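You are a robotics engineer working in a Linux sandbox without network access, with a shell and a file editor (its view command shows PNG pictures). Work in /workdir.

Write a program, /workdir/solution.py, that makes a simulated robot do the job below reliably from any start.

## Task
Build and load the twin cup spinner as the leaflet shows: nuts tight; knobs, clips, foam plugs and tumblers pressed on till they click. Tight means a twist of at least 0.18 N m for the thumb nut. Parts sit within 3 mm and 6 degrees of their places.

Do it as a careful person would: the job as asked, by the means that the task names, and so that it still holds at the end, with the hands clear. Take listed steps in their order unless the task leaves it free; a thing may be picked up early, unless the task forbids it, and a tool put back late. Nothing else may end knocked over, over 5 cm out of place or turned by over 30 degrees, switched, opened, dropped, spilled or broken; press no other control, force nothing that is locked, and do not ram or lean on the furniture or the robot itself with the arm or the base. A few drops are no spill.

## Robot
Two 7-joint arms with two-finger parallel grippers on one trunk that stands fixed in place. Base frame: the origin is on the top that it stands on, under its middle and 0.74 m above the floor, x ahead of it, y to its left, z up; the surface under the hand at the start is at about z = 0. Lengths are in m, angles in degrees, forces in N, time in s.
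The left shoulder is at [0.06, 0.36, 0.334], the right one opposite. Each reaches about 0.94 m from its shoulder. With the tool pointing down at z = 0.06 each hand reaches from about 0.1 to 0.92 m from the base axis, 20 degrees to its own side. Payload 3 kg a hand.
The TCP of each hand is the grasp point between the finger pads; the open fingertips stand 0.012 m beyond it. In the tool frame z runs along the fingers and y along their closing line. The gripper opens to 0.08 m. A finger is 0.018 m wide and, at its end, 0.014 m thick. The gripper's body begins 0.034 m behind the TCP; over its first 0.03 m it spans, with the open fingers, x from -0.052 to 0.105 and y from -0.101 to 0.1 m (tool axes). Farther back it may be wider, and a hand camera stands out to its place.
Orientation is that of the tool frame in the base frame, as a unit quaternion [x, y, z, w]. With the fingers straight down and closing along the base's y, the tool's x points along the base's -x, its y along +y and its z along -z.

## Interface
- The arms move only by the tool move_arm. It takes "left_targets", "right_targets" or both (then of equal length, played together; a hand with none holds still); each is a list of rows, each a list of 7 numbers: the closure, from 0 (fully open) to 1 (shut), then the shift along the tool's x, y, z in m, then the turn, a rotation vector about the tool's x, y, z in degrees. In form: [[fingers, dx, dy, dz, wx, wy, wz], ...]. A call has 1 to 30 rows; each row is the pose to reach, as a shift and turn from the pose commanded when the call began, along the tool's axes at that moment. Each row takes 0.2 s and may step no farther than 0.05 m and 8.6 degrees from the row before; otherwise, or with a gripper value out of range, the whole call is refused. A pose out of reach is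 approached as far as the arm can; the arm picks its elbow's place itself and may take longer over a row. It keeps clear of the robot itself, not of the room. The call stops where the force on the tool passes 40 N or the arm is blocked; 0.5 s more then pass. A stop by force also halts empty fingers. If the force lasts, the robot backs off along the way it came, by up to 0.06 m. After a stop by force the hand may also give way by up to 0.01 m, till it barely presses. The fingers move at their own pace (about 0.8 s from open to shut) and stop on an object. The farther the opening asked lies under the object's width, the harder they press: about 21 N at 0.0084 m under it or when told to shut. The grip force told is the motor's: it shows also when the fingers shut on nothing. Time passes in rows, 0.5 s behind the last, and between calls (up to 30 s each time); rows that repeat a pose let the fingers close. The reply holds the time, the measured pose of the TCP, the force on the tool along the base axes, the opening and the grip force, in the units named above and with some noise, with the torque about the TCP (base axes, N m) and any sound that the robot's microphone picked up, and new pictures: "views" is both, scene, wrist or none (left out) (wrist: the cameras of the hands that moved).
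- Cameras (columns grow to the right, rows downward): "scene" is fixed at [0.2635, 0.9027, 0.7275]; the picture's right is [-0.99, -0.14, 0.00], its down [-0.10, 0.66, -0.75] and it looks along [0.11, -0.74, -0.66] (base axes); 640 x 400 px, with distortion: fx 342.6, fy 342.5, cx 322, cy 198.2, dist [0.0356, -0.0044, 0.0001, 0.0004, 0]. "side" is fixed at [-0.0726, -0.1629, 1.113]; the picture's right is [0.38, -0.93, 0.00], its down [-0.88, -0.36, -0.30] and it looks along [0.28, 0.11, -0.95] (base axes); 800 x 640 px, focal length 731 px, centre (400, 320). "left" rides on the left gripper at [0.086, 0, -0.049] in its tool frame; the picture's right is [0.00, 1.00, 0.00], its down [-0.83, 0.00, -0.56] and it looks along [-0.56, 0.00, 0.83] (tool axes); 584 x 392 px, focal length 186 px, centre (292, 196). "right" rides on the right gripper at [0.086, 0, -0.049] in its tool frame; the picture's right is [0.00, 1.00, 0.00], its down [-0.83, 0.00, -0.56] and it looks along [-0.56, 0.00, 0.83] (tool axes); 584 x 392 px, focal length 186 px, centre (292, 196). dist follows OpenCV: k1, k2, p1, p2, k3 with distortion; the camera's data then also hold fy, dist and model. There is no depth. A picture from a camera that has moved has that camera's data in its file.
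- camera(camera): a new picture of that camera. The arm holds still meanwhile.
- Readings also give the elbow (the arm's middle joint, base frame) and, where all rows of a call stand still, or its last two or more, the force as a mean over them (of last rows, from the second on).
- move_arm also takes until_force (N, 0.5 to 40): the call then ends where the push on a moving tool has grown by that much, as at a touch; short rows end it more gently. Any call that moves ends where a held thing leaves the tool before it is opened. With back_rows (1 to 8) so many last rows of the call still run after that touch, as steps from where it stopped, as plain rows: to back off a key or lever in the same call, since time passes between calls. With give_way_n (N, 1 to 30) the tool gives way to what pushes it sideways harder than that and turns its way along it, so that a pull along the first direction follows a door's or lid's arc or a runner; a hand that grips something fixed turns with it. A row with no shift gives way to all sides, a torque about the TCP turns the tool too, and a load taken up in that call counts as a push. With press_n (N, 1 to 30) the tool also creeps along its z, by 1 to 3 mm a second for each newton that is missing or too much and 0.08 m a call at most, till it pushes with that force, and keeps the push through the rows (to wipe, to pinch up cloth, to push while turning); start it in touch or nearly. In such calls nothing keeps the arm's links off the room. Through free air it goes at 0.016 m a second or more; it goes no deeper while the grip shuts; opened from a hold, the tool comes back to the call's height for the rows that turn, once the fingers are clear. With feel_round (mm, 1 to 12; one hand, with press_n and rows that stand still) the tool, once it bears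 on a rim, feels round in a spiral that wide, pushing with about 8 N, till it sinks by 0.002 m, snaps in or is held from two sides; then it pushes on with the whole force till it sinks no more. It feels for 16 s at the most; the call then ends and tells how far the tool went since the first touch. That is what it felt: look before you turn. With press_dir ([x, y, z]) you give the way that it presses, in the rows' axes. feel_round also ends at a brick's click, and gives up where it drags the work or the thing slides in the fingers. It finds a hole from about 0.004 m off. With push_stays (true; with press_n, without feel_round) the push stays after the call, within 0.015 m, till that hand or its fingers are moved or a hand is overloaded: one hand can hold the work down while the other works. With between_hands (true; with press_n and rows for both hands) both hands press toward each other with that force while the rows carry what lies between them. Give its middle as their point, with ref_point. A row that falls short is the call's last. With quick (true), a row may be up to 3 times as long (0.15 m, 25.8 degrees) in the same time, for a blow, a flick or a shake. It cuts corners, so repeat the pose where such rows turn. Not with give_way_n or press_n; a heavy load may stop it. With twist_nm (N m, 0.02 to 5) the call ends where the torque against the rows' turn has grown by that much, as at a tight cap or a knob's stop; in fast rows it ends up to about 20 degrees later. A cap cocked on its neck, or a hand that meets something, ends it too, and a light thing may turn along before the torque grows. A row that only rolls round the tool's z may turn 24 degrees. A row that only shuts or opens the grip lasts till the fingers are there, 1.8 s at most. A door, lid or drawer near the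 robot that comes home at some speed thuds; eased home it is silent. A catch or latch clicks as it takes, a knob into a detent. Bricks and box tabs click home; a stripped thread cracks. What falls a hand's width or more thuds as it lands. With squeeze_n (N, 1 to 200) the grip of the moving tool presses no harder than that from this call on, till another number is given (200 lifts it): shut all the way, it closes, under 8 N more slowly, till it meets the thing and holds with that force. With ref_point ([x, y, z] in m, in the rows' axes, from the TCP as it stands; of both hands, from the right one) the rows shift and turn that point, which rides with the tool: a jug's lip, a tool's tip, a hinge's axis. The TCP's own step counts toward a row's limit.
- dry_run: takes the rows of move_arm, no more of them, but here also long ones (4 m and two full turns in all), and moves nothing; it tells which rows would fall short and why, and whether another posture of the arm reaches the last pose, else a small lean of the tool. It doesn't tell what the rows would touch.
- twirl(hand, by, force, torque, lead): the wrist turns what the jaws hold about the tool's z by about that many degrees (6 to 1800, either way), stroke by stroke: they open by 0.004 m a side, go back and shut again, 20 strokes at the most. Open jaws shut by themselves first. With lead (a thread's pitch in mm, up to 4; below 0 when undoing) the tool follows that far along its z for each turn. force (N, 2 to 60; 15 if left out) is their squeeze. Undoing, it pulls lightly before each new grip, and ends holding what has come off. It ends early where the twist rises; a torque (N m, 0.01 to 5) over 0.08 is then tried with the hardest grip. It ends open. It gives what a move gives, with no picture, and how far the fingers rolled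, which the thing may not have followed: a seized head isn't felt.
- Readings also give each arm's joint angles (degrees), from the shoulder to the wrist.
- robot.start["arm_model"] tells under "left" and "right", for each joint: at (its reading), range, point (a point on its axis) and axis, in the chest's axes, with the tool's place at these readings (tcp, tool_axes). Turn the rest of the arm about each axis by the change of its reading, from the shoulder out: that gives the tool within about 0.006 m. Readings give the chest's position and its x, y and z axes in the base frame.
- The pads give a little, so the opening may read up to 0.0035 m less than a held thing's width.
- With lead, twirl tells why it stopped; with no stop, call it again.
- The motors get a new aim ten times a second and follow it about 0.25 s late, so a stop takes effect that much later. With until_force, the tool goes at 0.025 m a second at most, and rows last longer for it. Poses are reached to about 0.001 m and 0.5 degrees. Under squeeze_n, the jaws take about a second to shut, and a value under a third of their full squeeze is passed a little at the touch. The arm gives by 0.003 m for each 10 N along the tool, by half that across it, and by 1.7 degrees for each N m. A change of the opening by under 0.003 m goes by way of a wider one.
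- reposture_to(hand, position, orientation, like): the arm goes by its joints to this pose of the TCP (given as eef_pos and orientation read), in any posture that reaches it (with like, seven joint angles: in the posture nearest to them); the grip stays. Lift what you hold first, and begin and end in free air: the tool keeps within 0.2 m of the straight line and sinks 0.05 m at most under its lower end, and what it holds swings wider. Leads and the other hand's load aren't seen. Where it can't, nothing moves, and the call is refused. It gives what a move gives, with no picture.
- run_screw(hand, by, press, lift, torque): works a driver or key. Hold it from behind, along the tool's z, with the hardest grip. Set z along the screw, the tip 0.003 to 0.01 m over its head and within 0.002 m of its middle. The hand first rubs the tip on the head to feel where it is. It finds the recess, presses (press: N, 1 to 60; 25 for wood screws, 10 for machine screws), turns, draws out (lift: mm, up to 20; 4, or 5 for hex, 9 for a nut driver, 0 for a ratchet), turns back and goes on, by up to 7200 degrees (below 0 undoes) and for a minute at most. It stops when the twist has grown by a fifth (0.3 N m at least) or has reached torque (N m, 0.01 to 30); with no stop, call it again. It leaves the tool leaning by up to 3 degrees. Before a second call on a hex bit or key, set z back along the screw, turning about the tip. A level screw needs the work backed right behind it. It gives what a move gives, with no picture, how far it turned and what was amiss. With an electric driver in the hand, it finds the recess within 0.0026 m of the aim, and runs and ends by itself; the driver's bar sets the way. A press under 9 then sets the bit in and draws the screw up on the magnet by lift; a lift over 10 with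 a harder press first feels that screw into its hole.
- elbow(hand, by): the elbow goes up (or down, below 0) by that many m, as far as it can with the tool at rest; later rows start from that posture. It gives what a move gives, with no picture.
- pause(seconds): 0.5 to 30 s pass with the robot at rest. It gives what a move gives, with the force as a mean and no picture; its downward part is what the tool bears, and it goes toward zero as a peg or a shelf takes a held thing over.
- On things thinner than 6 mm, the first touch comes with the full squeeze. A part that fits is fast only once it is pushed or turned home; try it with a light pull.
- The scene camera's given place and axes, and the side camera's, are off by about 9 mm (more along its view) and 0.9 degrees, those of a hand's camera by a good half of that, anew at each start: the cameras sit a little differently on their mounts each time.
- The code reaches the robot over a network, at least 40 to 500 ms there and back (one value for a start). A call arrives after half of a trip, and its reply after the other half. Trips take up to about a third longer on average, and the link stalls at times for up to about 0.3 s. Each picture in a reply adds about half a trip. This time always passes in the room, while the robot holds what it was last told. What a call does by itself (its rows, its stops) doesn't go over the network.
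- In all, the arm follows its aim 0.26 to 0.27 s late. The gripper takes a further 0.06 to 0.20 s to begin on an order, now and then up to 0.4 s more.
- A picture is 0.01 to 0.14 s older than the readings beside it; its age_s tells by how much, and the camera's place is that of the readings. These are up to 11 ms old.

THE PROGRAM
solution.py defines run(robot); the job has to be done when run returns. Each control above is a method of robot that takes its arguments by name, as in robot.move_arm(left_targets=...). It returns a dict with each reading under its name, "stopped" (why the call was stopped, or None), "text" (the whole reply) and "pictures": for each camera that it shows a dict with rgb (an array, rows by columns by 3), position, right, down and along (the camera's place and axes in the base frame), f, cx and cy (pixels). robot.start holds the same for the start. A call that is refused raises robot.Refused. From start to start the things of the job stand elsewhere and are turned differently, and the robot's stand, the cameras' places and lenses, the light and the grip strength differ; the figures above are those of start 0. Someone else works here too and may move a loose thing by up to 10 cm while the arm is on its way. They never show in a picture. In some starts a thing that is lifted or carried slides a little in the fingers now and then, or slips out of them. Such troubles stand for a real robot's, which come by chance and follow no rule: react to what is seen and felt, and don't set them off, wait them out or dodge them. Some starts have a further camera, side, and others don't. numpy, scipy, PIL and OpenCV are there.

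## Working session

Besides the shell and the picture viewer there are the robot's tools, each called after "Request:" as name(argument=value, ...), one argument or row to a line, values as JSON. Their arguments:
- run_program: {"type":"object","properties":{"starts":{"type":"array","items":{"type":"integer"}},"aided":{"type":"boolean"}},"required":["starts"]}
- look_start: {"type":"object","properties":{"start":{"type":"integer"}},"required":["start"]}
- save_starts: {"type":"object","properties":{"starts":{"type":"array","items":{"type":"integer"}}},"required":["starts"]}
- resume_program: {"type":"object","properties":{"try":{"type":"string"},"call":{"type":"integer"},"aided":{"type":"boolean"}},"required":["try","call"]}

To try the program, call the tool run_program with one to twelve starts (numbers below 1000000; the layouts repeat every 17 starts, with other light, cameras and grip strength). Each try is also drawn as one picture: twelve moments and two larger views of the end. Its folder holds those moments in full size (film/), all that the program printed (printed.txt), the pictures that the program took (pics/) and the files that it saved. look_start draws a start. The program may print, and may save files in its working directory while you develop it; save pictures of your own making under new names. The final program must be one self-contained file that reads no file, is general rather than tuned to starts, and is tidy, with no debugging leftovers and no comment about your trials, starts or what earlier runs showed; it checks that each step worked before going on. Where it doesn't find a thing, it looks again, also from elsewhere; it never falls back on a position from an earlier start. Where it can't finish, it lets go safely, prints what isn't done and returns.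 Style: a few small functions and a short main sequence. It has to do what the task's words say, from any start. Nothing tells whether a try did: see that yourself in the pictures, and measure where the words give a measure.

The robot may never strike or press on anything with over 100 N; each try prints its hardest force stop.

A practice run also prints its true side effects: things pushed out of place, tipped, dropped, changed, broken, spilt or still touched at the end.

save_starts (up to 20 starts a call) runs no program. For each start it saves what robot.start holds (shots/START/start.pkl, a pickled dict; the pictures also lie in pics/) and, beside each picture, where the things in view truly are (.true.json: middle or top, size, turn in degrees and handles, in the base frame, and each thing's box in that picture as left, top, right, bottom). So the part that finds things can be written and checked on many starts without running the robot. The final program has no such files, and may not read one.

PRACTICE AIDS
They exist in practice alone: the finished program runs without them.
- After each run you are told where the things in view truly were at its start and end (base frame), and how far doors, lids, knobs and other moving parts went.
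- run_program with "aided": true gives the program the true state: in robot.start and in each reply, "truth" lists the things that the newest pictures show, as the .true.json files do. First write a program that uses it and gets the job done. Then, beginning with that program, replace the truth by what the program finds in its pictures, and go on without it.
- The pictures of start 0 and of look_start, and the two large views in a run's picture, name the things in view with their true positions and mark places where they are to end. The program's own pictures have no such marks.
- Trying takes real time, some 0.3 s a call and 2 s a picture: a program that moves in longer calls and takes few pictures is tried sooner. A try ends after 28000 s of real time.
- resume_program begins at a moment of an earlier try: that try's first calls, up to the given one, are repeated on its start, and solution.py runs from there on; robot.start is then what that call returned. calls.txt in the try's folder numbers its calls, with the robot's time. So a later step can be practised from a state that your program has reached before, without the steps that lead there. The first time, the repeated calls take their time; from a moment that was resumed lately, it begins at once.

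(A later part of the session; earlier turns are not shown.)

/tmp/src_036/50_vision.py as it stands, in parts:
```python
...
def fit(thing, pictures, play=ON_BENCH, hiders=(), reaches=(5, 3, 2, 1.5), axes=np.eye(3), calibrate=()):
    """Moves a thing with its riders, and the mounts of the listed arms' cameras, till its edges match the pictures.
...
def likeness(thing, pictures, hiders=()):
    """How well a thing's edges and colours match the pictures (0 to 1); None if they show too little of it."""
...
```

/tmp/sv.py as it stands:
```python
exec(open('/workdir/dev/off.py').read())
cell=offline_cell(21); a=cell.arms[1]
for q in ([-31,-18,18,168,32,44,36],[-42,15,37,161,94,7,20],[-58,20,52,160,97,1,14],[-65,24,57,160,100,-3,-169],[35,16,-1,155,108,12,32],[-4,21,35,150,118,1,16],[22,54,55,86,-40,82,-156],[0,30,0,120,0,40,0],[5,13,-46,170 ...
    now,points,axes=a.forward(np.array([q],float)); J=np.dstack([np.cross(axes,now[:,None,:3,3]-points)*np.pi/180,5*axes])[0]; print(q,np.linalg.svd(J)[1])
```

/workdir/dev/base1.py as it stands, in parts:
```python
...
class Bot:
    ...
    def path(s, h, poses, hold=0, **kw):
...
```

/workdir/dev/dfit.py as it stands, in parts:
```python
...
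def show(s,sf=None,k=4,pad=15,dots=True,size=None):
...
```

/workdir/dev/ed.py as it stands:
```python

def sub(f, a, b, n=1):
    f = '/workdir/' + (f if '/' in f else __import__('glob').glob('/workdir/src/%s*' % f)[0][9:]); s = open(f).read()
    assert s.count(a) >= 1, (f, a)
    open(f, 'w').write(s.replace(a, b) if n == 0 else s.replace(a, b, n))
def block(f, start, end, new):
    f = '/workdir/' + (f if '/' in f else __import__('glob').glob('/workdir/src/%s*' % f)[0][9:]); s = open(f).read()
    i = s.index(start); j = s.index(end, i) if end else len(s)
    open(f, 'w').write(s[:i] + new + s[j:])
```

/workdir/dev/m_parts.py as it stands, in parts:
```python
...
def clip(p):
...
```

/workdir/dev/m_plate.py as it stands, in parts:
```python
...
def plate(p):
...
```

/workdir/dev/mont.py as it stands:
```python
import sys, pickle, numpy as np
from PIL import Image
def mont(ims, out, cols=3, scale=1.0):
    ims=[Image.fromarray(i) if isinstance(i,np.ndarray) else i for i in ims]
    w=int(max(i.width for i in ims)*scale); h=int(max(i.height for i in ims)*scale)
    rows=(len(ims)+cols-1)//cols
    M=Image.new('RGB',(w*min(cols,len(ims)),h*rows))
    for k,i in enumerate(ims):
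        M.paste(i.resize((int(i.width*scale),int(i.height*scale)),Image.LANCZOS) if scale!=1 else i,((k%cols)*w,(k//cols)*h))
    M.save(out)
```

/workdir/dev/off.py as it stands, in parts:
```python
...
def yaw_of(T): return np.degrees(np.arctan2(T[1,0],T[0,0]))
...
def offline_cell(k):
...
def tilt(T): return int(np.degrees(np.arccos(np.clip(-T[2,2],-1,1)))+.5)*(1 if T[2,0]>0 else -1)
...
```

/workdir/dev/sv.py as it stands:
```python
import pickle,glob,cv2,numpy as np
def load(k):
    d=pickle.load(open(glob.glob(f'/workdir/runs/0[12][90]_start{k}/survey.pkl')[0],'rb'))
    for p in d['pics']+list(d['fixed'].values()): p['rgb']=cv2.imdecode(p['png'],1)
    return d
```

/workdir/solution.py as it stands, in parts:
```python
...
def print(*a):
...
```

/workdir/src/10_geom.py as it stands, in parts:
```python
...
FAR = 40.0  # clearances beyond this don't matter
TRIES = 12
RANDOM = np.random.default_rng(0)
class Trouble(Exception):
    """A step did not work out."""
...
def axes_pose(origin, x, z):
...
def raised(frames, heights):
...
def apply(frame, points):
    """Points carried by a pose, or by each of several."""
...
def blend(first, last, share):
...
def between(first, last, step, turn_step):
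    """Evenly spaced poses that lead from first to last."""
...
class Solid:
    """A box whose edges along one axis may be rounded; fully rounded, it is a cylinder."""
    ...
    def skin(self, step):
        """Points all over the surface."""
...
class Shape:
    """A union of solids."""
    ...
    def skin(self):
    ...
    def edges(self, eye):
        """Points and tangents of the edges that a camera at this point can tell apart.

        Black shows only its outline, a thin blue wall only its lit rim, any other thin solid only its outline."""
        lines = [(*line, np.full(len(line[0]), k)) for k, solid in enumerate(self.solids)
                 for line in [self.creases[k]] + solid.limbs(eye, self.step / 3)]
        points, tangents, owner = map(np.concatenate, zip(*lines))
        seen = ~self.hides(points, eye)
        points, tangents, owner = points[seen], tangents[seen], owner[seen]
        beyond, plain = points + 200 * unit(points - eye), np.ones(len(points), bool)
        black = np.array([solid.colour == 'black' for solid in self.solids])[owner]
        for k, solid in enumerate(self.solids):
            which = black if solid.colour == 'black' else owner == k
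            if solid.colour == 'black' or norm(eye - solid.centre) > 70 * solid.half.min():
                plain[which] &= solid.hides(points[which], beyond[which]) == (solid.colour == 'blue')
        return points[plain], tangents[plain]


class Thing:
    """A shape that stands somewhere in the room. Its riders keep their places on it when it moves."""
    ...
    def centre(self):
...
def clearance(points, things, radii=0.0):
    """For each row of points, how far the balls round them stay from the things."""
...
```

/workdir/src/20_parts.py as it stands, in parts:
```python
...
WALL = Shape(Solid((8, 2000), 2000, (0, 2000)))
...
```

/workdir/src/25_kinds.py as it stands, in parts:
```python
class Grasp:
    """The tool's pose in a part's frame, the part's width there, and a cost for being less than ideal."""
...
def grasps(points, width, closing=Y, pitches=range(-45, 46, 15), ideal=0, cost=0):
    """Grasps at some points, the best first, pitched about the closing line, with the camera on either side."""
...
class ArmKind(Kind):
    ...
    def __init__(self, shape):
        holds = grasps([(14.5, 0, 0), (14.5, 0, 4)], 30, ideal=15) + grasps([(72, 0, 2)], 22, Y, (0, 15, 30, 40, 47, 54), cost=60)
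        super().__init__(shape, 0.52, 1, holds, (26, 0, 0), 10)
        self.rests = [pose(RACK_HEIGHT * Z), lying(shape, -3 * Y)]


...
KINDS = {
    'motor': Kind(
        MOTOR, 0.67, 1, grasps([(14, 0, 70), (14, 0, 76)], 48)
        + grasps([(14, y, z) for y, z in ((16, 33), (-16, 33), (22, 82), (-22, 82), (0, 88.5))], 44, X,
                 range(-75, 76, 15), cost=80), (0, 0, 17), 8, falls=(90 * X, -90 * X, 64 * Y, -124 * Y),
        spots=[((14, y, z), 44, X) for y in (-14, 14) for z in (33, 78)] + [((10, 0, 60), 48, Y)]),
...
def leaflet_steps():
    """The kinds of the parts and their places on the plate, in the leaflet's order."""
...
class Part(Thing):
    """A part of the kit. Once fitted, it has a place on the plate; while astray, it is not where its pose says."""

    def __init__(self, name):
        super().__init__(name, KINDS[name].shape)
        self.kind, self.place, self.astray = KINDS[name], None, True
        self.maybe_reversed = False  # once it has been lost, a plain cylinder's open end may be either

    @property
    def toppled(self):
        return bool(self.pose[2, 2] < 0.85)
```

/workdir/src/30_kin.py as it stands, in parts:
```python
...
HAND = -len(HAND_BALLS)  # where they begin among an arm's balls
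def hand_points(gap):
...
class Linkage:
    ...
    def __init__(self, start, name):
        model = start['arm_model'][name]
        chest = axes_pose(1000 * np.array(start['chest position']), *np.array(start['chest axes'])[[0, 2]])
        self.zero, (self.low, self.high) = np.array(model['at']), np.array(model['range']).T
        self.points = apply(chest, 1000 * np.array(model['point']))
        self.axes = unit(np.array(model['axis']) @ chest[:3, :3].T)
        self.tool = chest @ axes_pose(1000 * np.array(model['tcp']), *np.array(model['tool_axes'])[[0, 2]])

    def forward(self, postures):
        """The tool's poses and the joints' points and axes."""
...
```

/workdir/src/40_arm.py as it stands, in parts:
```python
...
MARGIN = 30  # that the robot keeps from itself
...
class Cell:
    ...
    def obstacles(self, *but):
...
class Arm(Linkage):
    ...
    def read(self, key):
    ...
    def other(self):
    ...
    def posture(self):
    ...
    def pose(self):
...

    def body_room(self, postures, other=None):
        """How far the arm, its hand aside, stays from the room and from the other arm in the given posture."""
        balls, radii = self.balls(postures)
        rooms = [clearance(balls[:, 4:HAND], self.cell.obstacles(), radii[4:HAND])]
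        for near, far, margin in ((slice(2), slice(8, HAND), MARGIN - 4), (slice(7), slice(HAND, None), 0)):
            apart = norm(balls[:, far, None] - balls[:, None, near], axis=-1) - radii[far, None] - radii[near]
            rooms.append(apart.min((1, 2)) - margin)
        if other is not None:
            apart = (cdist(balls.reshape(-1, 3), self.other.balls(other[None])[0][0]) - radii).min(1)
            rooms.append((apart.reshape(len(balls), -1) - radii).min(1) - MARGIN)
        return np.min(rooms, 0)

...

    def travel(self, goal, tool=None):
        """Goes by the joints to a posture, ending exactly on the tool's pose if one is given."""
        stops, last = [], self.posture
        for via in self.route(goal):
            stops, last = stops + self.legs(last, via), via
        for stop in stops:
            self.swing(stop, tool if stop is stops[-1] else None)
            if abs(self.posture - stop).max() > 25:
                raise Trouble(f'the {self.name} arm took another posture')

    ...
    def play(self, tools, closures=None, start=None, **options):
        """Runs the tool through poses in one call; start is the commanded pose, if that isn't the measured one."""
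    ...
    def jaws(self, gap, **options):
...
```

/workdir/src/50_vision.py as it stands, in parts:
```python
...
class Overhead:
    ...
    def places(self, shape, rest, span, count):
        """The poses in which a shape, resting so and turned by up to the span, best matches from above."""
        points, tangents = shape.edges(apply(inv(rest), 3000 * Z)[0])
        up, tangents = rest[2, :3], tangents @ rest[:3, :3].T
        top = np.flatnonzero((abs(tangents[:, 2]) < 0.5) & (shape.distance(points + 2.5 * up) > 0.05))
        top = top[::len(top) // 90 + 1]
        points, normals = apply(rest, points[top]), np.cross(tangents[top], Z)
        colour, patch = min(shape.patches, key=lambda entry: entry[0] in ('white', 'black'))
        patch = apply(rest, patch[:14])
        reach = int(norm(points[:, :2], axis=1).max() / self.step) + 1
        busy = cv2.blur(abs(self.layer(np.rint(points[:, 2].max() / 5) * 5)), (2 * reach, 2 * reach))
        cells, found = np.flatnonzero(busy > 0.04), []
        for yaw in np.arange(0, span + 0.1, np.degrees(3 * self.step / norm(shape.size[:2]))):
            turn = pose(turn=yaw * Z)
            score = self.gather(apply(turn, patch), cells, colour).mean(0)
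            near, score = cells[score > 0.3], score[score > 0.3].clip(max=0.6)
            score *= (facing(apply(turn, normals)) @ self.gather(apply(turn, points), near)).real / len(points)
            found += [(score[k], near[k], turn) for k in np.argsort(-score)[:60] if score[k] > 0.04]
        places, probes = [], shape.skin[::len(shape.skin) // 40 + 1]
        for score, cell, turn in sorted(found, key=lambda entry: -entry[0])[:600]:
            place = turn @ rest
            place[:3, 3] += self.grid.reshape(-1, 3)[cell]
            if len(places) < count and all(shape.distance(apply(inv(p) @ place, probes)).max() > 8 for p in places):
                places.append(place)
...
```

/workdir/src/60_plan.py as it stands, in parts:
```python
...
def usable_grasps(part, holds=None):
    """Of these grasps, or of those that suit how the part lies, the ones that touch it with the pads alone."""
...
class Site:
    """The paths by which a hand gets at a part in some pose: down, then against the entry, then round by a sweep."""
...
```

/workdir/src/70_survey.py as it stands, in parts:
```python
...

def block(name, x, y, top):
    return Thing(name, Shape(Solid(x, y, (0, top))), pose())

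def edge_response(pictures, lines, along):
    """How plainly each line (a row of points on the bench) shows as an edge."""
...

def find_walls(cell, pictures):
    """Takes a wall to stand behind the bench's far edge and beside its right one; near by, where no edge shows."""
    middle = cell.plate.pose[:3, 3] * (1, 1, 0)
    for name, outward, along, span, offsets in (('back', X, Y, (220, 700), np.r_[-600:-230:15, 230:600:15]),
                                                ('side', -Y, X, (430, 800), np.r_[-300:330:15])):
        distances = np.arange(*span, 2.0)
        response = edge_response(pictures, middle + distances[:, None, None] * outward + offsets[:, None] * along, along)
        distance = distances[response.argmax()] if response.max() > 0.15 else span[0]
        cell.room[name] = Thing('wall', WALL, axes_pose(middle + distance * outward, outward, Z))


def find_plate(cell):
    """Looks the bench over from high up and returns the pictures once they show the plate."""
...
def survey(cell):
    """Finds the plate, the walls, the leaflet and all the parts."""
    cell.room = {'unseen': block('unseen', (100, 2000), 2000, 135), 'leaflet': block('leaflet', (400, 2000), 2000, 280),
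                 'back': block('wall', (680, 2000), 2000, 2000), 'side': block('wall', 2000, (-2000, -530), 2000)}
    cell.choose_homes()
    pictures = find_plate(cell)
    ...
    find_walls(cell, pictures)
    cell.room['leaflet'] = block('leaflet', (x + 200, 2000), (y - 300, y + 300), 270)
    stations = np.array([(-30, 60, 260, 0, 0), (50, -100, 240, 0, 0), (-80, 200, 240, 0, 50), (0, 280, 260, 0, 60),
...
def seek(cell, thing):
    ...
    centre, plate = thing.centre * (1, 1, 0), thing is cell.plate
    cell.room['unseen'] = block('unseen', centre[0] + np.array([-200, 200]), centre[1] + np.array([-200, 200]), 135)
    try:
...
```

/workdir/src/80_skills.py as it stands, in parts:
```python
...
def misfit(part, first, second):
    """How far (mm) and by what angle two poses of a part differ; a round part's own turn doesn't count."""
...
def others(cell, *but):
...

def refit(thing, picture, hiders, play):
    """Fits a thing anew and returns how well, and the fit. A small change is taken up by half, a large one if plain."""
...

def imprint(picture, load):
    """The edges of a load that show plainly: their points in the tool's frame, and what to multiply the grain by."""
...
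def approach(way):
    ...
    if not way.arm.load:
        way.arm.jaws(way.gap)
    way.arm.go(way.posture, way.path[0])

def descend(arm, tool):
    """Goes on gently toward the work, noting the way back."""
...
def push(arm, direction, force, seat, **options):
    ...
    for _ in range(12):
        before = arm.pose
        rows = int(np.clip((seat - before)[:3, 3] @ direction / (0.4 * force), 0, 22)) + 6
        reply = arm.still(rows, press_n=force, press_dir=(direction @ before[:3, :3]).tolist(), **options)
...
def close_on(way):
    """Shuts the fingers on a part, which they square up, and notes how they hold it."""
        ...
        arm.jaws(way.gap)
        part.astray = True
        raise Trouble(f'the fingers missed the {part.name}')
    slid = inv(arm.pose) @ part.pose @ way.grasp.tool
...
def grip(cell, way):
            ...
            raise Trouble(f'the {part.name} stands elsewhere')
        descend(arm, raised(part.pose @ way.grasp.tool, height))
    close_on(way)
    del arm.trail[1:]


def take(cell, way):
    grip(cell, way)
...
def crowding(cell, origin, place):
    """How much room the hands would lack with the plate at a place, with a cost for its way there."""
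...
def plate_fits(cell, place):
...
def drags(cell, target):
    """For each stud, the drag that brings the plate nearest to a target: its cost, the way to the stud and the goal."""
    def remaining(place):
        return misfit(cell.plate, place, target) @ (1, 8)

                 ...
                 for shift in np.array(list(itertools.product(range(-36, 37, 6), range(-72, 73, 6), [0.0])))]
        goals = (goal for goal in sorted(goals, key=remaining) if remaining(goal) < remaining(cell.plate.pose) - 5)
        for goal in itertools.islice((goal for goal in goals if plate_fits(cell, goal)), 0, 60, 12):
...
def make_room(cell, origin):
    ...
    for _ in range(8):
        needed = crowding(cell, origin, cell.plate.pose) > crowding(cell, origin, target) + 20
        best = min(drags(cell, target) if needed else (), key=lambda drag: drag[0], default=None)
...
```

```bash
cd /workdir && cat dev/off.py dev/st.py dev/p1.py dev/pf.py; cat /tmp/l14.py
```

```text
"""offline helpers"""
import sys,glob,pickle,time,os
sys.path.insert(0,'/workdir/dev')
for f in sorted(glob.glob('/workdir/src/*.py')): exec(compile(open(f).read(),f,'exec'))
exec(open('/workdir/dev/fake.py').read())
import sv
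from mont import mont
np.set_printoptions(precision=2,suppress=True,linewidth=170)
class Stub:
    def __init__(s,name): s.name=name; s.mount=CAMERA
def old_survey(k,cal=True):
    d=sv.load(k); arms={h:Stub(h) for h in('left','right')}; pics=[]
    for p in d['pics']:
        a=arms[p['hand']]; a.pose=p['tool']; a.gap=p['gap']; P=Picture(a,p); P.tag=p['tag']; pics.append(P)
    if cal and os.path.exists('/workdir/dev/cal.pkl'):
        c=pickle.load(open('/workdir/dev/cal.pkl','rb'))[k]
        for h in arms: arms[h].mount=c[h]
        d['plate']=c['plate']
    return d,arms,pics
SH={'spinner base plate':PLATE,'support bridge':BRIDGE,'spinner motor':MOTOR,'bearing saddle':SADDLE,'drip tray':TRAY,'pink collar arm':ARMS['pink'],'green collar arm':ARMS['green'],'speed knob':KNOB,'keeper clip':CLIP,'pink foam plug':PLUGS['pink'],'black skinny tumbler':TUMBLERS['black']}
def true_things(truth):
    out=[]
    for t in truth:
        n=t['name']; x,y,z=1000*np.array(t['centre']); yaw=t['yaw']
        if 'collar' in n: yaw+=90 if 'pink' in n else -90
        out.append(Thing(n,SH[n],pose((x,y,27 if 'collar' in n else 0),yaw*Z)))
    return out
def yaw_of(T): return np.degrees(np.arctan2(T[1,0],T[0,0]))
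def draw(P,things,k=1,crop=None,hiders=(),size=300):
    uv=np.vstack([P.outline(t.shape,t.pose,hiders)[1] for t in things]); im=(255*(P.rgb/255.)**.75).astype('u1')
    if crop is not None:
        c=(uv.min(0)+uv.max(0))/2; k=size/((uv.max(0)-uv.min(0)).max()+crop); o=size/2-k*c; sz=(size,size)
    else: o=np.array([k/2-.5]*2); sz=(int(584*k),int(392*k))
    im=cv2.warpAffine(im,np.array([[k,0,o[0]],[0,k,o[1]]]),sz,flags=cv2.INTER_CUBIC)
    for p in (uv*k+o).round().astype(int): cv2.circle(im,(int(p[0]),int(p[1])),0,(0,255,255),-1)
    return im
NAMES=dict(gplug='green plug',pplug='pink plug',btum='black tumbler',wtum='white tumbler',garm='green arm',parm='pink arm')
WALL={17:(-527,732),18:(-529,732),20:(-828,733),23:(-978,686),24:(-528,734),25:(-927,735),28:(-827,734),31:(-880,683),33:(-828,733)}
def offline_cell(k):
    r=Fake(k%17); cell=Cell(r); F=pickle.load(open(f'/workdir/dev/found{k}.pkl','rb'))
    side,back=WALL.get(k,(-1028,733)); cell.plate.pose=F[0][1]
    cell.room=dict(leaflet=Thing('leaflet',LEAFLET_STAND,F[1][1]),back=Thing('wall',Shape(Solid((back+10,2000),2000,(0,2000))),pose()),side=Thing('wall',Shape(Solid(2000,(-2000,side-10),(0,2000))),pose()))
    cell.parts=[Part(NAMES.get(n,n)) for n,p in F[2:]]
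    for q,(n,p) in zip(cell.parts,F[2:]): q.pose=p; q.astray=False
    if k==28: [p for p in cell.parts if p.name=='saddle'][1].pose=pose((570,39,0),-66*Z)
    A=[p for p in cell.parts if 'arm' in p.name]; R=A[0].pose.copy(); R[:3,3]=(A[0].pose[:3,3]+A[1].pose[:3,3])/2*(1,1,0); cell.room['rack']=Thing('rack',RACK,R)
    cell.choose_homes()
    for a in cell.arms: r.put(a.name,a.home)
    cell.reading=r.state
    return cell
def tilt(T): return int(np.degrees(np.arccos(np.clip(-T[2,2],-1,1)))+.5)*(1 if T[2,0]>0 else -1)
from PIL import Image
def run_looks(run):
    """pictures of a run, with stubs for arms"""
    L=pickle.load(open(f'/workdir/runs/{run}/looks.pkl','rb')); arms={h:Stub(h) for h in('left','right')}; out={}
    F=[f[:-4] for f in sorted(glob.glob(f'/workdir/runs/{run}/pics/*.png'),key=lambda f:int(os.path.basename(f).split('_')[0])) if not os.path.basename(f).startswith('000') and re.search('left|right',f[-10:])]
    if len(F)!=len(L): print('pics',len(F),'looks',len(L))
    for l,f in zip(L[::-1],F[::-1]) if len(F)>len(L) else zip(L,F):
        assert f.endswith(l['arm']),(f,l['arm'],l['call']); out[l['call']]=(l,f)
    class Lazy(dict):
        def __missing__(s,c):
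            l,f=out[c]; j=json.load(open(f+'.json')); a=arms[l['arm']]; a.pose=l['tool']; a.gap=l['gap']
            j=dict(j); j['rgb']=np.array(Image.open(f+'.png').convert('RGB')); P=Picture(a,j); P.j=j; P.l=l; P.call=c; s[c]=P; return P
    for c,(l,f) in out.items(): arms[l['arm']].mount=l['mount']
    return Lazy(),arms,{c:v[0] for c,v in out.items()}
def mnt(a): return np.r_[(inv(CAMERA)@a.mount)[:3,3],turn_of(inv(CAMERA)@a.mount)]
def parts_of(l):
    out=[]
    for n,p,placed,astray,held in l['parts']:
        q=Part(n); q.pose=p; q.astray=astray; q.held=held; q.place=np.eye(4) if placed else None; out.append(q)
    return out
class R0:
    class Refused(Exception): pass
def state_cell(run,name,layout):
    st=pickle.load(open(f'/workdir/runs/{run}/state_{name}.pkl','rb')); r=Fake(layout); r.start={**r.start,**st['start']}; r.state=dict(r.start); r.L={h:Linkage(r.start,h) for h in('left','right')}
    cell=Cell(r); cell.plate.pose=st['plate']; shapes=dict(wall=Shape(Solid((8,2000),2000,(0,2000))),leaflet=LEAFLET_STAND,rack=RACK)
    cell.room={k:Thing(n,shapes[n],p) for k,(n,p) in st['room'].items()}; cell.parts=[Part(p[0]) for p in st['parts']]
    for p,(_,*v) in zip(cell.parts,st['parts']): p.pose,p.place,p.astray=v
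    cell.plate.riders=[p for p in cell.parts if p.place is not None]
    for a,v in zip(cell.arms,st['arms']): a.mount,a.home,a.closure=v[:3]; r.put(a.name,v[3] if len(v)>3 else a.home)
    cell.reading=r.state
    return cell
"""st.py run state seekcall : redo a seek offline"""
exec(open('/workdir/dev/off.py').read())
run=sys.argv[1]; P,arms,L=run_looks(run); cell=state_cell(run,sys.argv[2],int(run.split('start')[1])%17); c0=int(sys.argv[3])
cs=[c for c in L if c>c0][:4]; l=L[cs[0]]; cell.plate.riders=[]; cell.plate.pose=l['plate']; cell.parts=parts_of(l)
part=[p for p in cell.parts if p.astray][0]; centre=part.centre; t0=time.time()
ov=Overhead([P[c] for c in cs],centre[:2]-280,centre[:2]+280,3)
s,pl=find_stray(cell,part,ov); print(run,part.name,'%.2f of %.2f'%(s,part.kind.likeness),'time %.0f'%(time.time()-t0))
if pl is not None:
    part.pose=pl; rel=inv(cell.plate.pose)@pl; print('  centre',part.centre,'on plate',rel[:3,3],turn_of(rel),[(shortfall(part,cell.plate.pose@p,cell.plate.pose[:3,:3]@part.kind.entry)) for n,p in leaflet_steps() if n==part.name])
    mont([draw(P[c],[part],crop=70,size=300) for c in cs],sys.argv[4] if len(sys.argv)>4 else '/workdir/v/a.png',4)
exec(open('/workdir/dev/off.py').read())
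for k in eval(sys.argv[1]):
    cell=offline_cell(k); t0=time.time(); out=[]; P0=cell.plate.pose
    def drag_plate(cell,way,goal): cell.plate.pose=goal
    if len(sys.argv)<3: make_room(cell,cell.plate.pose)
    fixed=[t for t in cell.obstacles(cell.plate,*cell.parts) if t.name!='bench']; staying=[p for p in cell.parts if p.name not in('motor','bridge','nut')]
    if len(sys.argv)>2: sp=apply(cell.plate.pose,hand_space()); print(clearance(sp,fixed).round(),clearance(sp[:6],staying).round())
    for name,place in leaflet_steps():
        goal=cell.plate.pose@place; entry=cell.plate.pose[:3,:3]@KINDS[name].entry; n=name.split()[-1][:3]
        for _ in range(4):
            try: a,b,final=plan_pick(cell,[p for p in cell.parts if p.name==name and p.place is None],goal,entry)
            except Trouble: out.append(n+' NONE'); p=[p for p in cell.parts if p.name==name and p.place is None][0]; break
            p=a.part; p.pose=b.place; out.append('%s %s%d %d/%d%s'%(p.name.split()[-1][:3],a.arm.name[0],a.cost+b.cost,tilt(a.path[0]),tilt(b.path[0]),'' if final else ' REL'))
            if final: break
        else: out.append(n+' NONE4'); p=[p for p in cell.parts if p.name==name and p.place is None][0]
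        p.pose=goal; p.place=place
        if name=='nut':
            w,s=plan_strokes(cell,p,pose(-6.7*Z)@goal); out[-1]+=' s%d %s%d %d'%(s,w.arm.name[0],w.cost,tilt(w.path[0])) if w else ' NOSTROKE'
    print(k%17,round(time.time()-t0),'DRAG %s %d|'%((cell.plate.pose-P0)[:2,3].round(),yaw_of(cell.plate.pose)-yaw_of(P0))+'|'.join(out),flush=True)
import sys,re
for l in sys.stdin:
    P=l.strip().split('|'); print(*[p for p in P if 'DRAG' in p],[p for p in P[1:] if 'NO' in p or 'REL' in p or re.search(r's(15|30)|[lr](1[6-9]|[23]\d)\d',p)] if len(P)>5 else '')
exec(open('/workdir/dev/off.py').read())
cell=offline_cell(31); P0=cell.plate.pose.copy(); print(P0[:3,3],cell.room['leaflet'].pose[:3,3],[a.home for a in cell.arms])
orig=[p.pose for p in cell.parts]
for dx,dy,yaw in eval(sys.argv[1]):
    cell.plate.pose=pose((dx,dy,0))@P0@pose(turn=yaw*Z); out=[]
    for p,o in zip(cell.parts,orig): p.pose,p.place=o,None
    rim=PLATE.solids[0].outline(15)[0]; out.append('room %d'%clearance(apply(cell.plate.pose,rim)[None],cell.standing(cell.plate))[0])
    for name,place in leaflet_steps()[:16]:
        goal=cell.plate.pose@place; entry=cell.plate.pose[:3,:3]@KINDS[name].entry
        p=[p for p in cell.parts if p.name==name and p.place is None][0]
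        s=Site(cell,p,usable_grasps(p),goal,entry)
        c=[min([w.cost for w in s.ways(a)],default=999) for a in cell.arms]
        if min(c)>60: out.append('%s%+d %d/%d(%d)'%(name.split()[-1][:3],place[1,3]/60,*c,len(s.open)))
        p.pose=goal; p.place=place
        if name=='nut':
            try: w,sw=plan_strokes(cell,p,pose(-6.7*Z)@goal); out.append('s%d %s%d'%(sw,w.arm.name[0],w.cost))
            except Trouble: out.append('NOSTROKE')
    print(dx,dy,yaw,' | '.join(out),flush=True)
```

```bash
cd /workdir && ls runs | tail -12; ls -t /tmp/*.py | head; tail -45 solution.py; python - <<'E'
import pickle,numpy as np
s=pickle.load(open('runs/040_start68/state_00.pkl','rb'))['start']
print(s['arm_model']['left']['range'])
E
```

```text
040_start77
040_start79
040_start80
040_start81
040_start82
040_start84
042_start74
043_start74
044_start74
045_start74
046_start74
047_start74
/tmp/x.py
/tmp/a.py
/tmp/s70.py
/tmp/sc4.py
/tmp/t14.py
/tmp/l14.py
/tmp/t1.py
/tmp/w6.py
/tmp/pa6.py
/tmp/d7.py
            except OSError: lock.close(); __import__('select').select([], [], [], 0.3)
        try: return f(*a)
        finally: gc.collect(); ctypes.CDLL('libc.so.6').malloc_trim(0); lock.close()
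    return g
survey, seek = gated(survey), gated(seek)
final_run = run
def run(robot):
    proxy = Proxy(robot); S['start'] = robot.start; init = Cell.__init__
    if RESUME and robot.start['clock'] > 5:
        st = pickle.load(open('/workdir/runs/%s/state_%s.pkl' % RESUME, 'rb')); S['start'] = st['start']; proxy.start = {**st['start'], **robot.start}
        builtins.print('resumed, posture off by', [abs(v[3] - robot.start[h + '_joint angles']).max().round() for v, h in zip(st['arms'], ('left', 'right')) if len(v) > 3])
        skip = max(st['step'] - 1, 0); S['calls'], S['step'] = st['calls'], skip; steps = leaflet_steps()
        def resumed(cell):
            restore(cell, st); G['leaflet_steps'] = lambda: steps
            if RESUME[1].endswith('t'):
                S['step'] += 1; persist(cell, tighten, min((p for p in cell.parts if p.place is not None), key=lambda p: norm((p.place - steps[skip][1])[:3, 3]))); del steps[0]
            del steps[:skip]
        G['survey'] = resumed; G['leaflet_steps'] = lambda: steps
        if st['step']: G['make_room'] = G['free_corners'] = lambda *a: None
    def cell_init(s, r): init(s, r); S['cell'] = s
    Cell.__init__ = cell_init
    try: final_run(proxy)
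    except KeyboardInterrupt: pass
    except Exception: log(traceback.format_exc()); builtins.print(traceback.format_exc()[-500:])
    pickle.dump(LOOKS, open('looks.pkl', 'wb'))
    builtins.print('step', S['step'], 'cpu %.0f' % time.process_time(), 'MB %d' % (resource.getrusage(0).ru_maxrss / 1e3), '|', ' | '.join(S['troubles'])[-700:])

def run(robot):
    np.set_printoptions(precision=1, suppress=True)
    st = pickle.load(open('/workdir/runs/040_start74/state_00.pkl', 'rb'))
    proxy = Proxy(robot); proxy.start = {**st['start'], **robot.start}
    cell = Cell(proxy); S['cell'] = cell; arm = cell.arms[0]; P = builtins.print
    arm.closure = 1.0
    d = unit(np.array([57., -20, 0])); T0 = arm.pose
    def rep(tag, r): P(tag, '%.1f' % r['clock'], (arm.pose - T0)[:3, 3], 'F', arm.read('force'), 'gap %.1f' % arm.gap, (r['stopped'] or '')[:50])
    for lift, sign, step in ((10, 1, 8), (10, -1, 8), (13, 1, 8), (13, -1, 5)):
        A = arm.pose; P('--- lift', lift, 'step', step, 'goal', (A - T0)[:3, 3] + sign * 45 * d)
        end = pose(sign * 45 * d) @ A
        for _ in range(2):
            here = arm.pose; goal = raised(end, (here - end)[2, 3])
            r = arm.play([here] * 4 + between(here, goal, step, 5), press_n=lift, press_dir=(Z @ here[:3, :3]).tolist()); rep('dragged', r)
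        arm.jaws(22)
        B = arm.pose.copy(); B[2, 3] = T0[2, 3]; arm.slide(B); arm.jaws(0)
        t = [t for t in robot.camera(camera='left')['truth'] if 'plate' in t['name']][0]; P('plate', t['centre'], t['yaw'])
        if arm.gap < 3: break
[[-164.0, 164.0], [-99.0, 99.0], [-164.0, 164.0], [6.0, 174.0], [-164.0, 164.0], [-33.0, 179.0], [-209.0, 119.0]]
```

```bash
cd /workdir && cp -r src src_040 && python - <<'E'
exec(open('dev/ed.py').read())
# 4 crash
sub('10', "== (solid.colour == 'blue')", "== (solid.colour == 'blue' and eye[2] > 40)")
sub('50', """        top = top[::len(top) // 90 + 1]
""", """        if not len(top):
            return []
        top = top[::len(top) // 90 + 1]
""")
sub('10', "TRIES = 12", "TRIES = 25")
# 3 joint 6
sub('30', """        self.points = apply(chest""", """        self.high[5] = min(self.high[5], 149)  # beyond this the hand folds against the forearm
        self.points = apply(chest""")
# 2 route groups
block('40', "    def body_room(self", "    def travel(self", '''    def body_room(self, postures, other=None, things=None):
        """How far the arm, its hand aside, stays from the things, itself and the other arm in the given posture."""
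        balls, radii = self.balls(postures)
        rooms = [clearance(balls[:, 4:HAND], things or self.cell.obstacles(), radii[4:HAND])]
        for near, far, margin in ((slice(2), slice(8, HAND), MARGIN - 4), (slice(7), slice(HAND, None), 0)):
            apart = norm(balls[:, far, None] - balls[:, None, near], axis=-1) - radii[far, None] - radii[near]
            rooms.append(apart.min((1, 2)) - margin)
        if other is not None:
            apart = (cdist(balls.reshape(-1, 3), self.other.balls(other[None])[0][0]) - radii).min(1)
            rooms.append((apart.reshape(len(balls), -1) - radii).min(1) - MARGIN)
        return np.min(rooms, 0)

    def room(self, postures, other, things=None):
        """The same for the arm with its hand and its load."""
        points = hand_points(self.gap)[::3]
        if self.load:
            points = np.vstack([points, apply(self.hold, self.load.shape.skin[::2])])
        hand = clearance(apply(self.forward(postures)[0], points), things or self.cell.obstacles())
        return np.minimum(hand, self.body_room(postures, other, things))

    def rooms(self, postures):
        """In columns, the room from the known things and from each space that has not been seen."""
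        things = self.cell.obstacles()
        unseen = [thing for thing in things if thing.name == 'unseen']
        groups = [[thing for thing in things if thing not in unseen]] + [[thing] for thing in unseen]
        return np.column_stack([self.room(postures, self.other.posture, group) for group in groups])

    def route(self, goal, margin=22.0):
        """Postures that lead clear of everything from the present one to the goal."""
        ends = np.array([self.posture, goal])
        slack = np.minimum(self.rooms(ends) - 2, margin)

        def free(first, last):
            steps = np.linspace(first, last, int(abs(last - first).max() / 2.5) + 3)
            needed = np.min(slack + 0.6 * abs(steps[:, None] - ends).max(-1, keepdims=True), 1).clip(max=margin)
            return all((self.rooms(steps[k::n]) >= needed[k::n]).all() for k, n in ((2, 6), (0, 1)))

        if free(*ends):
            return [goal]
        trees = [[[end]] for end in ends]
        for spread in (10, 25, 45, 70):
            shares = RANDOM.uniform(0, 1, (150, 1))
            vias = ends[0] + shares * (goal - ends[0]) + RANDOM.normal(0, spread, (150, 7))
            vias = vias.clip(self.low + 12, self.high - 12)
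            vias = vias[self.rooms(vias).min(1) > margin + 5]
            for via in vias[np.argsort(norm(vias[:, None] - ends, axis=-1).sum(1))][:20]:
                nearest = [sorted(tree, key=lambda way: len(way) * 60 + norm(way[-1] - via))[:2] for tree in trees]
                ways = [next((way + [via] for way in near if free(way[-1], via)), None) for near in nearest]
                if all(ways):
                    return ways[0][1:] + ways[1][-2::-1]
                for tree, way in zip(trees, ways):
                    tree += [way] if way else []
        raise Trouble(f'no free way for the {self.name} arm')

''')
# 1 walls
block('70', "def block(name", "def edge_response", '''def unseen(x, y, top):
    """A space to keep out of, as long as it is not known what stands there."""
    return Thing('unseen', Shape(Solid(x, y, (0, top))), pose())


def wall(point, outward):
    return Thing('wall', WALL, axes_pose(point, outward, Z))


''')
block('70', "def find_walls", "def find_plate", '''def find_walls(cell, pictures):
    """Takes a wall to stand behind the bench's far edge and beside its right one, where these show."""
    middle = cell.plate.pose[:3, 3] * (1, 1, 0)
    for name, outward, along, span, offsets in (('back', X, Y, (220, 700), np.r_[-600:-230:15, 230:600:15]),
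                                                ('side', -Y, X, (430, 800), np.r_[-300:330:15])):
        distances = np.arange(*span, 2.0)
        response = edge_response(pictures, middle + distances[:, None, None] * outward + offsets[:, None] * along, along)
        so_far = max((cell.room[name].pose[:3, 3] - middle) @ outward, span[0])
        cell.room[name] = wall(middle + outward * (distances[response.argmax()] if response.max() > 0.15 else so_far), outward)


''')
sub('70', """    cell.room = {'unseen': block('unseen', (100, 2000), 2000, 135), 'leaflet': block('leaflet', (400, 2000), 2000, 280),
                 'back': block('wall', (680, 2000), 2000, 2000), 'side': block('wall', 2000, (-2000, -530), 2000)}
""", """    cell.room = {'unseen': unseen((100, 2000), 2000, 135), 'leaflet': unseen((400, 2000), 2000, 280),
                 'back': wall(672 * X, X), 'side': wall(min(-522, cell.arms[1].pose[1, 3] - 125) * Y, -Y)}
""")
sub('70', "block('leaflet', (x + 200, 2000), (y - 300, y + 300), 270)", "unseen((x + 200, 2000), (y - 300, y + 300), 270)")
sub('70', "block('unseen', centre[0]", "unseen(centre[0]")
# 8 refit
block('80', "def refit", "def imprint", '''def refit(thing, picture, hiders, play, caution=1):
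    """Fits a thing anew and returns how well, and the fit. A small change is taken up by half, a large one if plain."""
    before, trials = thing.pose, []
    for reaches, handicap in (((3, 2, 1.5), 0), ((9, 6, 4, 2.5, 1.5), 0.04 * caution)):
        trials.append((fit(thing, [picture], play, hiders, reaches) - handicap, thing.pose))
        thing.pose = before
    found, seen = max(trials, key=lambda trial: trial[0])
    if found > 0.25:
        after = raised(seen, (before - seen)[2, 3])
        thing.pose = blend(before, after, 0.5 if (misfit(thing, before, after) < 2 * caution).all() else 1)
    return found, Thing(thing.name, thing.shape, seen)


def spot(cell, part, picture):
    """Fits a loose part anew, and marks it as astray if it doesn't show."""
    before, hiders = part.pose, others(cell, part)
    score = likeness(refit(part, picture, hiders, (8, 8, 0.7, 0, 0, 8))[1], [picture], hiders)
    if score is not None and score < 0.4 * part.kind.likeness:
        part.miss(before)
        raise Trouble(f'the {part.name} is not where it was')


def locate_plate(cell, picture):
    """Fits the plate anew, and marks it as astray if it doesn't show."""
    before = cell.plate.pose
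    if 0 < refit(cell.plate, picture, others(cell), (4, 4, 0.7, 0, 0, 2), 3)[0] < 0.33:
        cell.plate.pose, cell.plate.astray = before, True
        raise Trouble('the plate is not where it was')


''')
sub('25', """
    @property
    def toppled(self):""", """        self.refuted = []  # poses in which it was looked or felt for in vain

    def miss(self, place):
        self.pose, self.astray = place, True
        self.refuted.append(place)

    @property
    def toppled(self):""")
sub('80', """        part.astray = True
        raise Trouble(f'the fingers missed the {part.name}')""", """        part.miss(part.pose)
        raise Trouble(f'the fingers missed the {part.name}')""")
sub('80', """        descend(arm, raised(part.pose @ way.grasp.tool, height))
    close_on(way)""", """        try:
            descend(arm, raised(part.pose @ way.grasp.tool, height))
        except Touch:
            part.astray = True
            raise
    close_on(way)""")
# 6 drag
block('80', "    before = arm.pose\n    if arm.gap > 3:", "    arm.jaws(way.gap)\n    shift", '''    before, end = arm.pose, goal @ way.grasp.tool
    for _ in range(2 if arm.gap > 3 else 0):
        here = arm.pose
        arm.play([here] * 4 + between(here, raised(end, (here - end)[2, 3]), 8, 5),
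                 press_n=10, press_dir=(Z @ here[:3, :3]).tolist())
''')
sub('80', "crowding(cell, origin, target) + 20", "crowding(cell, origin, target) + 8")
# 7 rolled grasps
sub('25', """        super().__init__(shape, 0.52""", """        holds += [Grasp(pose(turn=roll * X) @ grasp.tool, grasp.width, grasp.cost)
                  for grasp in grasps([(14.5, 0, 0)], 30, ideal=15, cost=70) for roll in (-22, 22)]
        super().__init__(shape, 0.52""")
E
grep -n "\.room(" src/*.py; python dev/p1.py "[23,31]"
```

```text
src/40_arm.py:101:        return np.column_stack([self.room(postures, self.other.posture, group) for group in groups])
src/40_arm.py:206:            for k in chunk[self.room(postures[chunk], self.other.home) > margin]:
6 54 DRAG [ 58. -23.] 2|mot r47 45/45|mot l26 15/15 REL|mot l38 -30/-30|bri r82 45/45|nut r41 36/36 s15 l41 27|nut l31 45/45 s75 l52 -27|nut l92 -18/-18 s15 r133 54|kno r27 30/30|kno l45 -15/-15|sad l32 15/15|sad r129 45/45|tra r125 15/15|tra r82 30/30 REL|tra r67 45/45|arm r109 30/30|arm r64 15/14 REL|arm r111 53/54|cli l47 15/15|cli r252 45/45|plu r21 -45/47|plu r22 -30/61|tum r30 -30/64|tum r24 -30/60
14 66 DRAG [13.  7.] -3|mot l6 15/15|mot l128 0/0|bri l66 30/30|nut l22 27/27 s75 r51 36|nut r23 36/36 s60 r65 45|nut l114 -9/-9 s45 l52 18|kno l9 0/0|kno l34 -15/-15|sad l10 15/15|sad l37 0/0 REL|sad l37 15/15|tra r81 30/30 REL|tra r24 15/15 REL|tra l12 0/0|tra r135 30/30 REL|tra r186 45/45|arm r32 15/14 REL|arm l25 16/15|arm r35 15/14 REL|arm r307 53/54|cli l13 15/15|cli l70 30/30|plu r53 -30/60|plu r48 -30/60|tum r43 -45/45|tum r46 -30/61
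```

```bash
cd /workdir && cat > /tmp/t14.py <<'E'
exec(open('/workdir/dev/off.py').read())
cell=offline_cell(31); P0=cell.plate.pose.copy(); origin=P0
places = [origin @ pose((dx, dy, 0), yaw * Z) for dx, dy, yaw in itertools.product(range(-45, 46, 15), range(-60, 61, 12), range(-12, 13, 3))]
ok=[p for p in places if plate_fits(cell,p)]; ok.sort(key=lambda p:crowding(cell,origin,p))
print(crowding(cell,origin,origin))
for p in ok[:6]: print((p-P0)[:2,3],yaw_of(p)-yaw_of(P0),crowding(cell,origin,p))
for dx,dy,yaw in [(0,0,0),(13,7,-3),(23,5,-3),(35,7,-3)]:
    cell.plate.pose=pose((dx,dy,0))@P0@pose(turn=yaw*Z)
    for p in cell.parts: p.place=None
    for name,place in leaflet_steps()[:16]:
        goal=cell.plate.pose@place; entry=cell.plate.pose[:3,:3]@KINDS[name].entry
        p=[p for p in cell.parts if p.name==name and p.place is None][0]
        if name in('pink arm',):
            s=Site(cell,p,usable_grasps(p),goal,entry)
            for a in cell.arms:
                W=sorted(s.ways(a),key=lambda w:w.cost)[:3]
                print(dx,dy,'%.0f'%crowding(cell,origin,cell.plate.pose),plate_fits(cell,cell.plate.pose),a.name,len(s.open),[(int(w.cost),tilt(w.path[0]),w.grasp.tool[:3,3],round(w.path[0][2,1],2)) for w in W])
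        p.pose=goal; p.place=place
E
OMP_NUM_THREADS=1 python /tmp/t14.py
```

```text
268.1117600862466
[23.45  5.1 ] -3.0 113.92069029068776
[26.64 -9.56] -3.0 116.5661292535606
[23.45  5.1 ] 0.0 119.3403965463886
[26.64 -9.56] 0.0 125.05221850164389
[20.26 19.76] -3.0 125.5570064652822
[31.99 22.31] -6.0 128.8382500050795
0 0 271 True left 0 []
0 0 271 True right 0 []
13 7 169 True left 1 []
13 7 169 True right 1 [(221, 54, array([72.,  0.,  2.]), np.float64(0.0))]
23 5 117 True left 16 [(82, 15, array([14.5,  0. ,  0. ]), np.float64(0.0)), (87, 15, array([14.5,  0. ,  0. ]), np.float64(0.0)), (93, 15, array([14.5,  0. ,  0. ]), np.float64(0.0))]
23 5 117 True right 16 [(173, 54, array([72.,  0.,  2.]), np.float64(0.0))]
35 7 143 True left 24 [(57, 15, array([14.5,  0. ,  4. ]), np.float64(0.0)), (60, 15, array([14.5,  0. ,  0. ]), np.float64(0.0)), (62, 15, array([14.5,  0. ,  4. ]), np.float64(0.0))]
35 7 143 True right 24 [(161, 54, array([72.,  0.,  2.]), np.float64(0.0)), (173, 54, array([72.,  0.,  2.]), np.float64(0.0))]
```

```bash
cd /workdir && cat > /tmp/t14.py <<'E'
exec(open('/workdir/dev/off.py').read())
cell=offline_cell(31); P0=cell.plate.pose.copy(); origin=P0
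target=pose((23.45,5.1,0))@P0@pose(turn=-3*Z)
for _ in range(3):
    D=list(drags(cell,target)); print([(int(c),w.arm.name,w.grasp.tool[:3,3],(g-P0)[:2,3],round(yaw_of(g)-yaw_of(P0),1)) for c,w,g in D])
    if not D: break
    cell.plate.pose=min(D,key=lambda d:d[0])[2]
for dx,dy,yaw in [(13,7,-3)]:
    cell.plate.pose=pose((dx,dy,0))@P0@pose(turn=yaw*Z)
    for p in cell.parts: p.place=None
    for name,place in leaflet_steps()[:16]:
        goal=cell.plate.pose@place; entry=cell.plate.pose[:3,:3]@KINDS[name].entry
        p=[p for p in cell.parts if p.name==name and p.place is None][0]
        if name in('pink arm',):
            H=usable_grasps(p); print(len(H),len(p.kind.grasps))
            for g in H:
                if abs(g.tool[2,1])>.1:
                    pts=apply(goal@g.tool,hand_points(37))[None]
                    print(tilt(g.tool),g.tool[2,1].round(2),sorted([(round(clearance(pts,[t])[0],1),t.name) for t in cell.obstacles(p)])[:3])
        p.pose=goal; p.place=place
E
OMP_NUM_THREADS=1 python /tmp/t14.py
```

```text
[(51, 'left', array([-170.,  -60.,   22.]), array([14.68,  0.01]), np.float64(-3.2)), (50, 'left', array([-170.,   60.,   25.]), array([13.43,  6.65]), np.float64(-3.2)), (64, 'left', array([-15.,   0.,  22.]), array([23.32,  5.07]), np.float64(-0.5))]
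[]
48 68
37 0.37 [(np.float64(-2.3), 'green arm'), (np.float64(-1.5), 'saddle'), (np.float64(3.1), 'saddle')]
37 -0.37 [(np.float64(-8.1), 'keep off'), (np.float64(3.1), 'saddle'), (np.float64(8.8), 'motor')]
-26 -0.37 [(np.float64(-8.7), 'motor'), (np.float64(-2.4), 'saddle'), (np.float64(-2.0), 'knob')]
-26 0.37 [(np.float64(-25.3), 'keep off'), (np.float64(-9.4), 'motor'), (np.float64(-2.1), 'knob')]
26 0.37 [(np.float64(-2.4), 'saddle'), (np.float64(-1.7), 'green arm'), (np.float64(6.8), 'saddle')]
26 -0.37 [(np.float64(-25.3), 'keep off'), (np.float64(4.7), 'base'), (np.float64(6.8), 'saddle')]
-22 -0.37 [(np.float64(-2.2), 'saddle'), (np.float64(-1.6), 'green arm'), (np.float64(5.2), 'motor')]
-22 0.37 [(np.float64(-34.9), 'keep off'), (np.float64(-7.2), 'base'), (np.float64(5.2), 'motor')]
-22 0.37 [(np.float64(-2.2), 'saddle'), (np.float64(-1.6), 'green arm'), (np.float64(9.5), 'saddle')]
-22 -0.37 [(np.float64(-34.9), 'keep off'), (np.float64(-7.2), 'base'), (np.float64(9.5), 'saddle')]
26 -0.37 [(np.float64(-1.6), 'green arm'), (np.float64(6.7), 'saddle'), (np.float64(7.3), 'saddle')]
26 0.37 [(np.float64(-39.1), 'keep off'), (np.float64(-9.1), 'base'), (np.float64(6.7), 'saddle')]
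-26 0.37 [(np.float64(-1.6), 'green arm'), (np.float64(6.7), 'saddle'), (np.float64(7.3), 'saddle')]
-26 -0.37 [(np.float64(-39.1), 'keep off'), (np.float64(-9.1), 'base'), (np.float64(6.7), 'saddle')]
37 -0.37 [(np.float64(-2.8), 'green arm'), (np.float64(4.7), 'saddle'), (np.float64(10.1), 'keep off')]
37 0.37 [(np.float64(-37.3), 'keep off'), (np.float64(-8.7), 'base'), (np.float64(4.7), 'saddle')]
-37 0.37 [(np.float64(-2.8), 'green arm'), (np.float64(4.7), 'saddle'), (np.float64(10.1), 'keep off')]
-37 -0.37 [(np.float64(-37.3), 'keep off'), (np.float64(-8.7), 'base'), (np.float64(4.7), 'saddle')]
```

```bash
cd /workdir && python - <<'E'
exec(open('dev/ed.py').read())
sub('25',"for roll in (-22, 22)]","for roll in (-16, 16)]")
sub('80',"misfit(cell.plate, place, target) @ (1, 8)","misfit(cell.plate, place, target) @ (1, 4)")
sub('80',"remaining(cell.plate.pose) - 5)","remaining(cell.plate.pose) - 3)")
E
OMP_NUM_THREADS=1 python /tmp/t14.py | cut -c1-250 | sed 's/np.float64//g'; (OMP_NUM_THREADS=1 python dev/p1.py "[23,18,20]" > /tmp/pa.txt &  OMP_NUM_THREADS=1 python dev/p1.py "[31,25,24]" > /tmp/pb.txt; wait); cat /tmp/pa.txt /tmp/pb.txt
```

```text
[(48, 'left', array([-170.,  -60.,   22.]), array([14.68,  0.01]), (-3.2)), (47, 'left', array([-170.,   60.,   25.]), array([13.43,  6.65]), (-3.2)), (35, 'left', array([-15.,   0.,  22.]), array([23.32,  5.07]), (-0.5)
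[]
48 68
34 0.28 [((-3.1), 'saddle'), ((2.1), 'green arm'), ((3.2), 'saddle')]
34 -0.28 [((-5.4), 'keep off'), ((3.2), 'saddle'), ((8.8), 'motor')]
-22 -0.28 [((-8.3), 'motor'), ((-2.7), 'knob'), ((-2.2), 'saddle')]
-22 0.28 [((-18.1), 'keep off'), ((-8.0), 'motor'), ((-2.8), 'knob')]
22 0.28 [((-2.2), 'saddle'), ((-1.5), 'green arm'), ((7.0), 'saddle')]
22 -0.28 [((-18.1), 'keep off'), ((7.0), 'saddle'), ((12.2), 'base')]
-16 -0.28 [((1.7), 'green arm'), ((3.0), 'saddle'), ((5.6), 'motor')]
-16 0.28 [((-27.0), 'keep off'), ((3.0), 'base'), ((5.6), 'motor')]
-16 0.28 [((1.7), 'green arm'), ((3.0), 'saddle'), ((9.5), 'saddle')]
-16 -0.28 [((-27.0), 'keep off'), ((3.0), 'base'), ((9.5), 'saddle')]
22 -0.28 [((-0.7), 'green arm'), ((6.7), 'saddle'), ((7.3), 'keep off')]
22 0.28 [((-29.2), 'keep off'), ((-0.6), 'base'), ((6.7), 'saddle')]
-22 0.28 [((-0.7), 'green arm'), ((6.7), 'saddle'), ((7.3), 'keep off')]
-22 -0.28 [((-29.2), 'keep off'), ((-0.6), 'base'), ((6.7), 'saddle')]
34 -0.28 [((1.1), 'green arm'), ((4.7), 'saddle'), ((4.8), 'keep off')]
34 0.28 [((-30.0), 'keep off'), ((0.0), 'base'), ((4.7), 'saddle')]
-34 0.28 [((1.1), 'green arm'), ((4.7), 'saddle'), ((4.8), 'keep off')]
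-34 -0.28 [((-30.0), 'keep off'), ((0.0), 'base'), ((4.7), 'saddle')]
6 51 DRAG [ 57. -20.] -1|mot r47 30/30|mot l106 30/30|bri r111 45/45|nut r40 36/36 s15 l38 27|nut l30 45/45 s75 l42 -27|nut l92 -18/-18 s22 l118 9|kno r31 30/30|kno l41 -15/-15|sad l64 15/15|sad r131 45/45|tra r131 15/15|tra r83 30/30 REL|tra r68 45/45|arm r118 30/30|arm r77 15/14 REL|arm r127 53/54|cli l70 30/30|cli r238 45/45|plu r20 60/-41|plu r19 -30/60|tum r31 -30/64|tum r24 -30/60
1 53 DRAG [ 68. -28.] -11|mot r33 -30/-30|mot l120 75/75 REL|mot l30 45/45|bri l26 45/45|nut l19 36/36 s60 l90 36|nut l93 36/36 s22 r70 -27|nut l48 54/54 s45 r50 -18|kno l30 30/30|kno r35 15/15|sad l14 15/15|sad l18 15/15|tra l11 0/0|tra l20 -15/-15|arm l19 0/0|arm r34 15/15|cli l10 15/15|cli l28 15/15|plu r9 75/-33|plu l17 -60/30|tum r20 90/30|tum l35 -60/30
3 46 DRAG [-24.   3.] 0|mot r8 15/15|mot l44 15/15|bri l30 30/30|nut r18 27/27 s75 r56 36|nut r25 36/36 s75 r43 36|nut r51 18/18 s45 l43 18|kno r31 0/0|kno l30 0/0|sad r18 15/15|sad l12 15/15|tra r98 30/30|tra r142 45/45 REL|tra l45 15/15|arm r53 15/15|arm r183 30/31 REL|arm l26 -1/0|cli r19 15/15|cli l12 15/15|plu r23 45/-52|plu NONE|tum r24 90/30|tum NONE
14 71 DRAG [23.  5.] 0|mot l5 15/15|mot l127 0/0|bri l69 -15/-15|nut l23 27/27 s75 r53 36|nut r22 36/36 s60 r73 45|nut l45 54/48 REL|nut l17 9/9 s45 l51 18|kno l8 0/0|kno l37 0/0|sad l9 15/15|sad l37 0/0 REL|sad l36 15/15|tra r67 15/15 REL|tra r14 15/15 REL|tra l38 15/15|tra r125 30/30 REL|tra r16 30/30 REL|tra l85 30/30|arm r36 15/14 REL|arm l21 16/15|arm r31 15/14 REL|arm l48 31/30|cli l12 15/15|cli l75 30/30|plu r55 -30/61|plu r45 -30/61|tum r46 -45/47|tum r37 -30/60
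8 55 DRAG [-14.  -0.] 3|mot r20 45/45|mot l58 15/15|bri r61 30/30|nut r16 36/36 s75 r39 36|nut r24 45/45 s75 r70 54|nut l63 18/18 s30 l60 0|kno r23 15/15|kno l9 0/0|sad l11 0/0|sad l66 45/45 REL|sad l22 15/15|tra r58 15/15|tra r42 30/30 REL|tra l69 30/30|arm r89 30/30|arm r24 15/14 REL|arm l37 16/15|cli l30 0/0|cli l65 30/30|plu r9 60/-41|plu r67 -30/60|tum r28 60/-41|tum r34 -30/60
7 52 DRAG [0. 0.] 0|mot r10 -30/-30|mot l133 75/75 REL|mot l45 45/45|bri l41 30/30|nut l27 27/27 s15 l48 27|nut l63 54/54 s45 l133 -27|nut l41 36/36 s45 r52 -18|kno l43 15/15|kno l59 30/30|sad l18 30/30|sad l33 30/30|tra l15 0/0|tra l55 15/15|arm r17 0/0|arm r20 0/0|cli l23 30/30|cli l49 30/30|plu l13 -45/47|plu l27 -75/15|tum l29 -60/33|tum l34 -90/0
```

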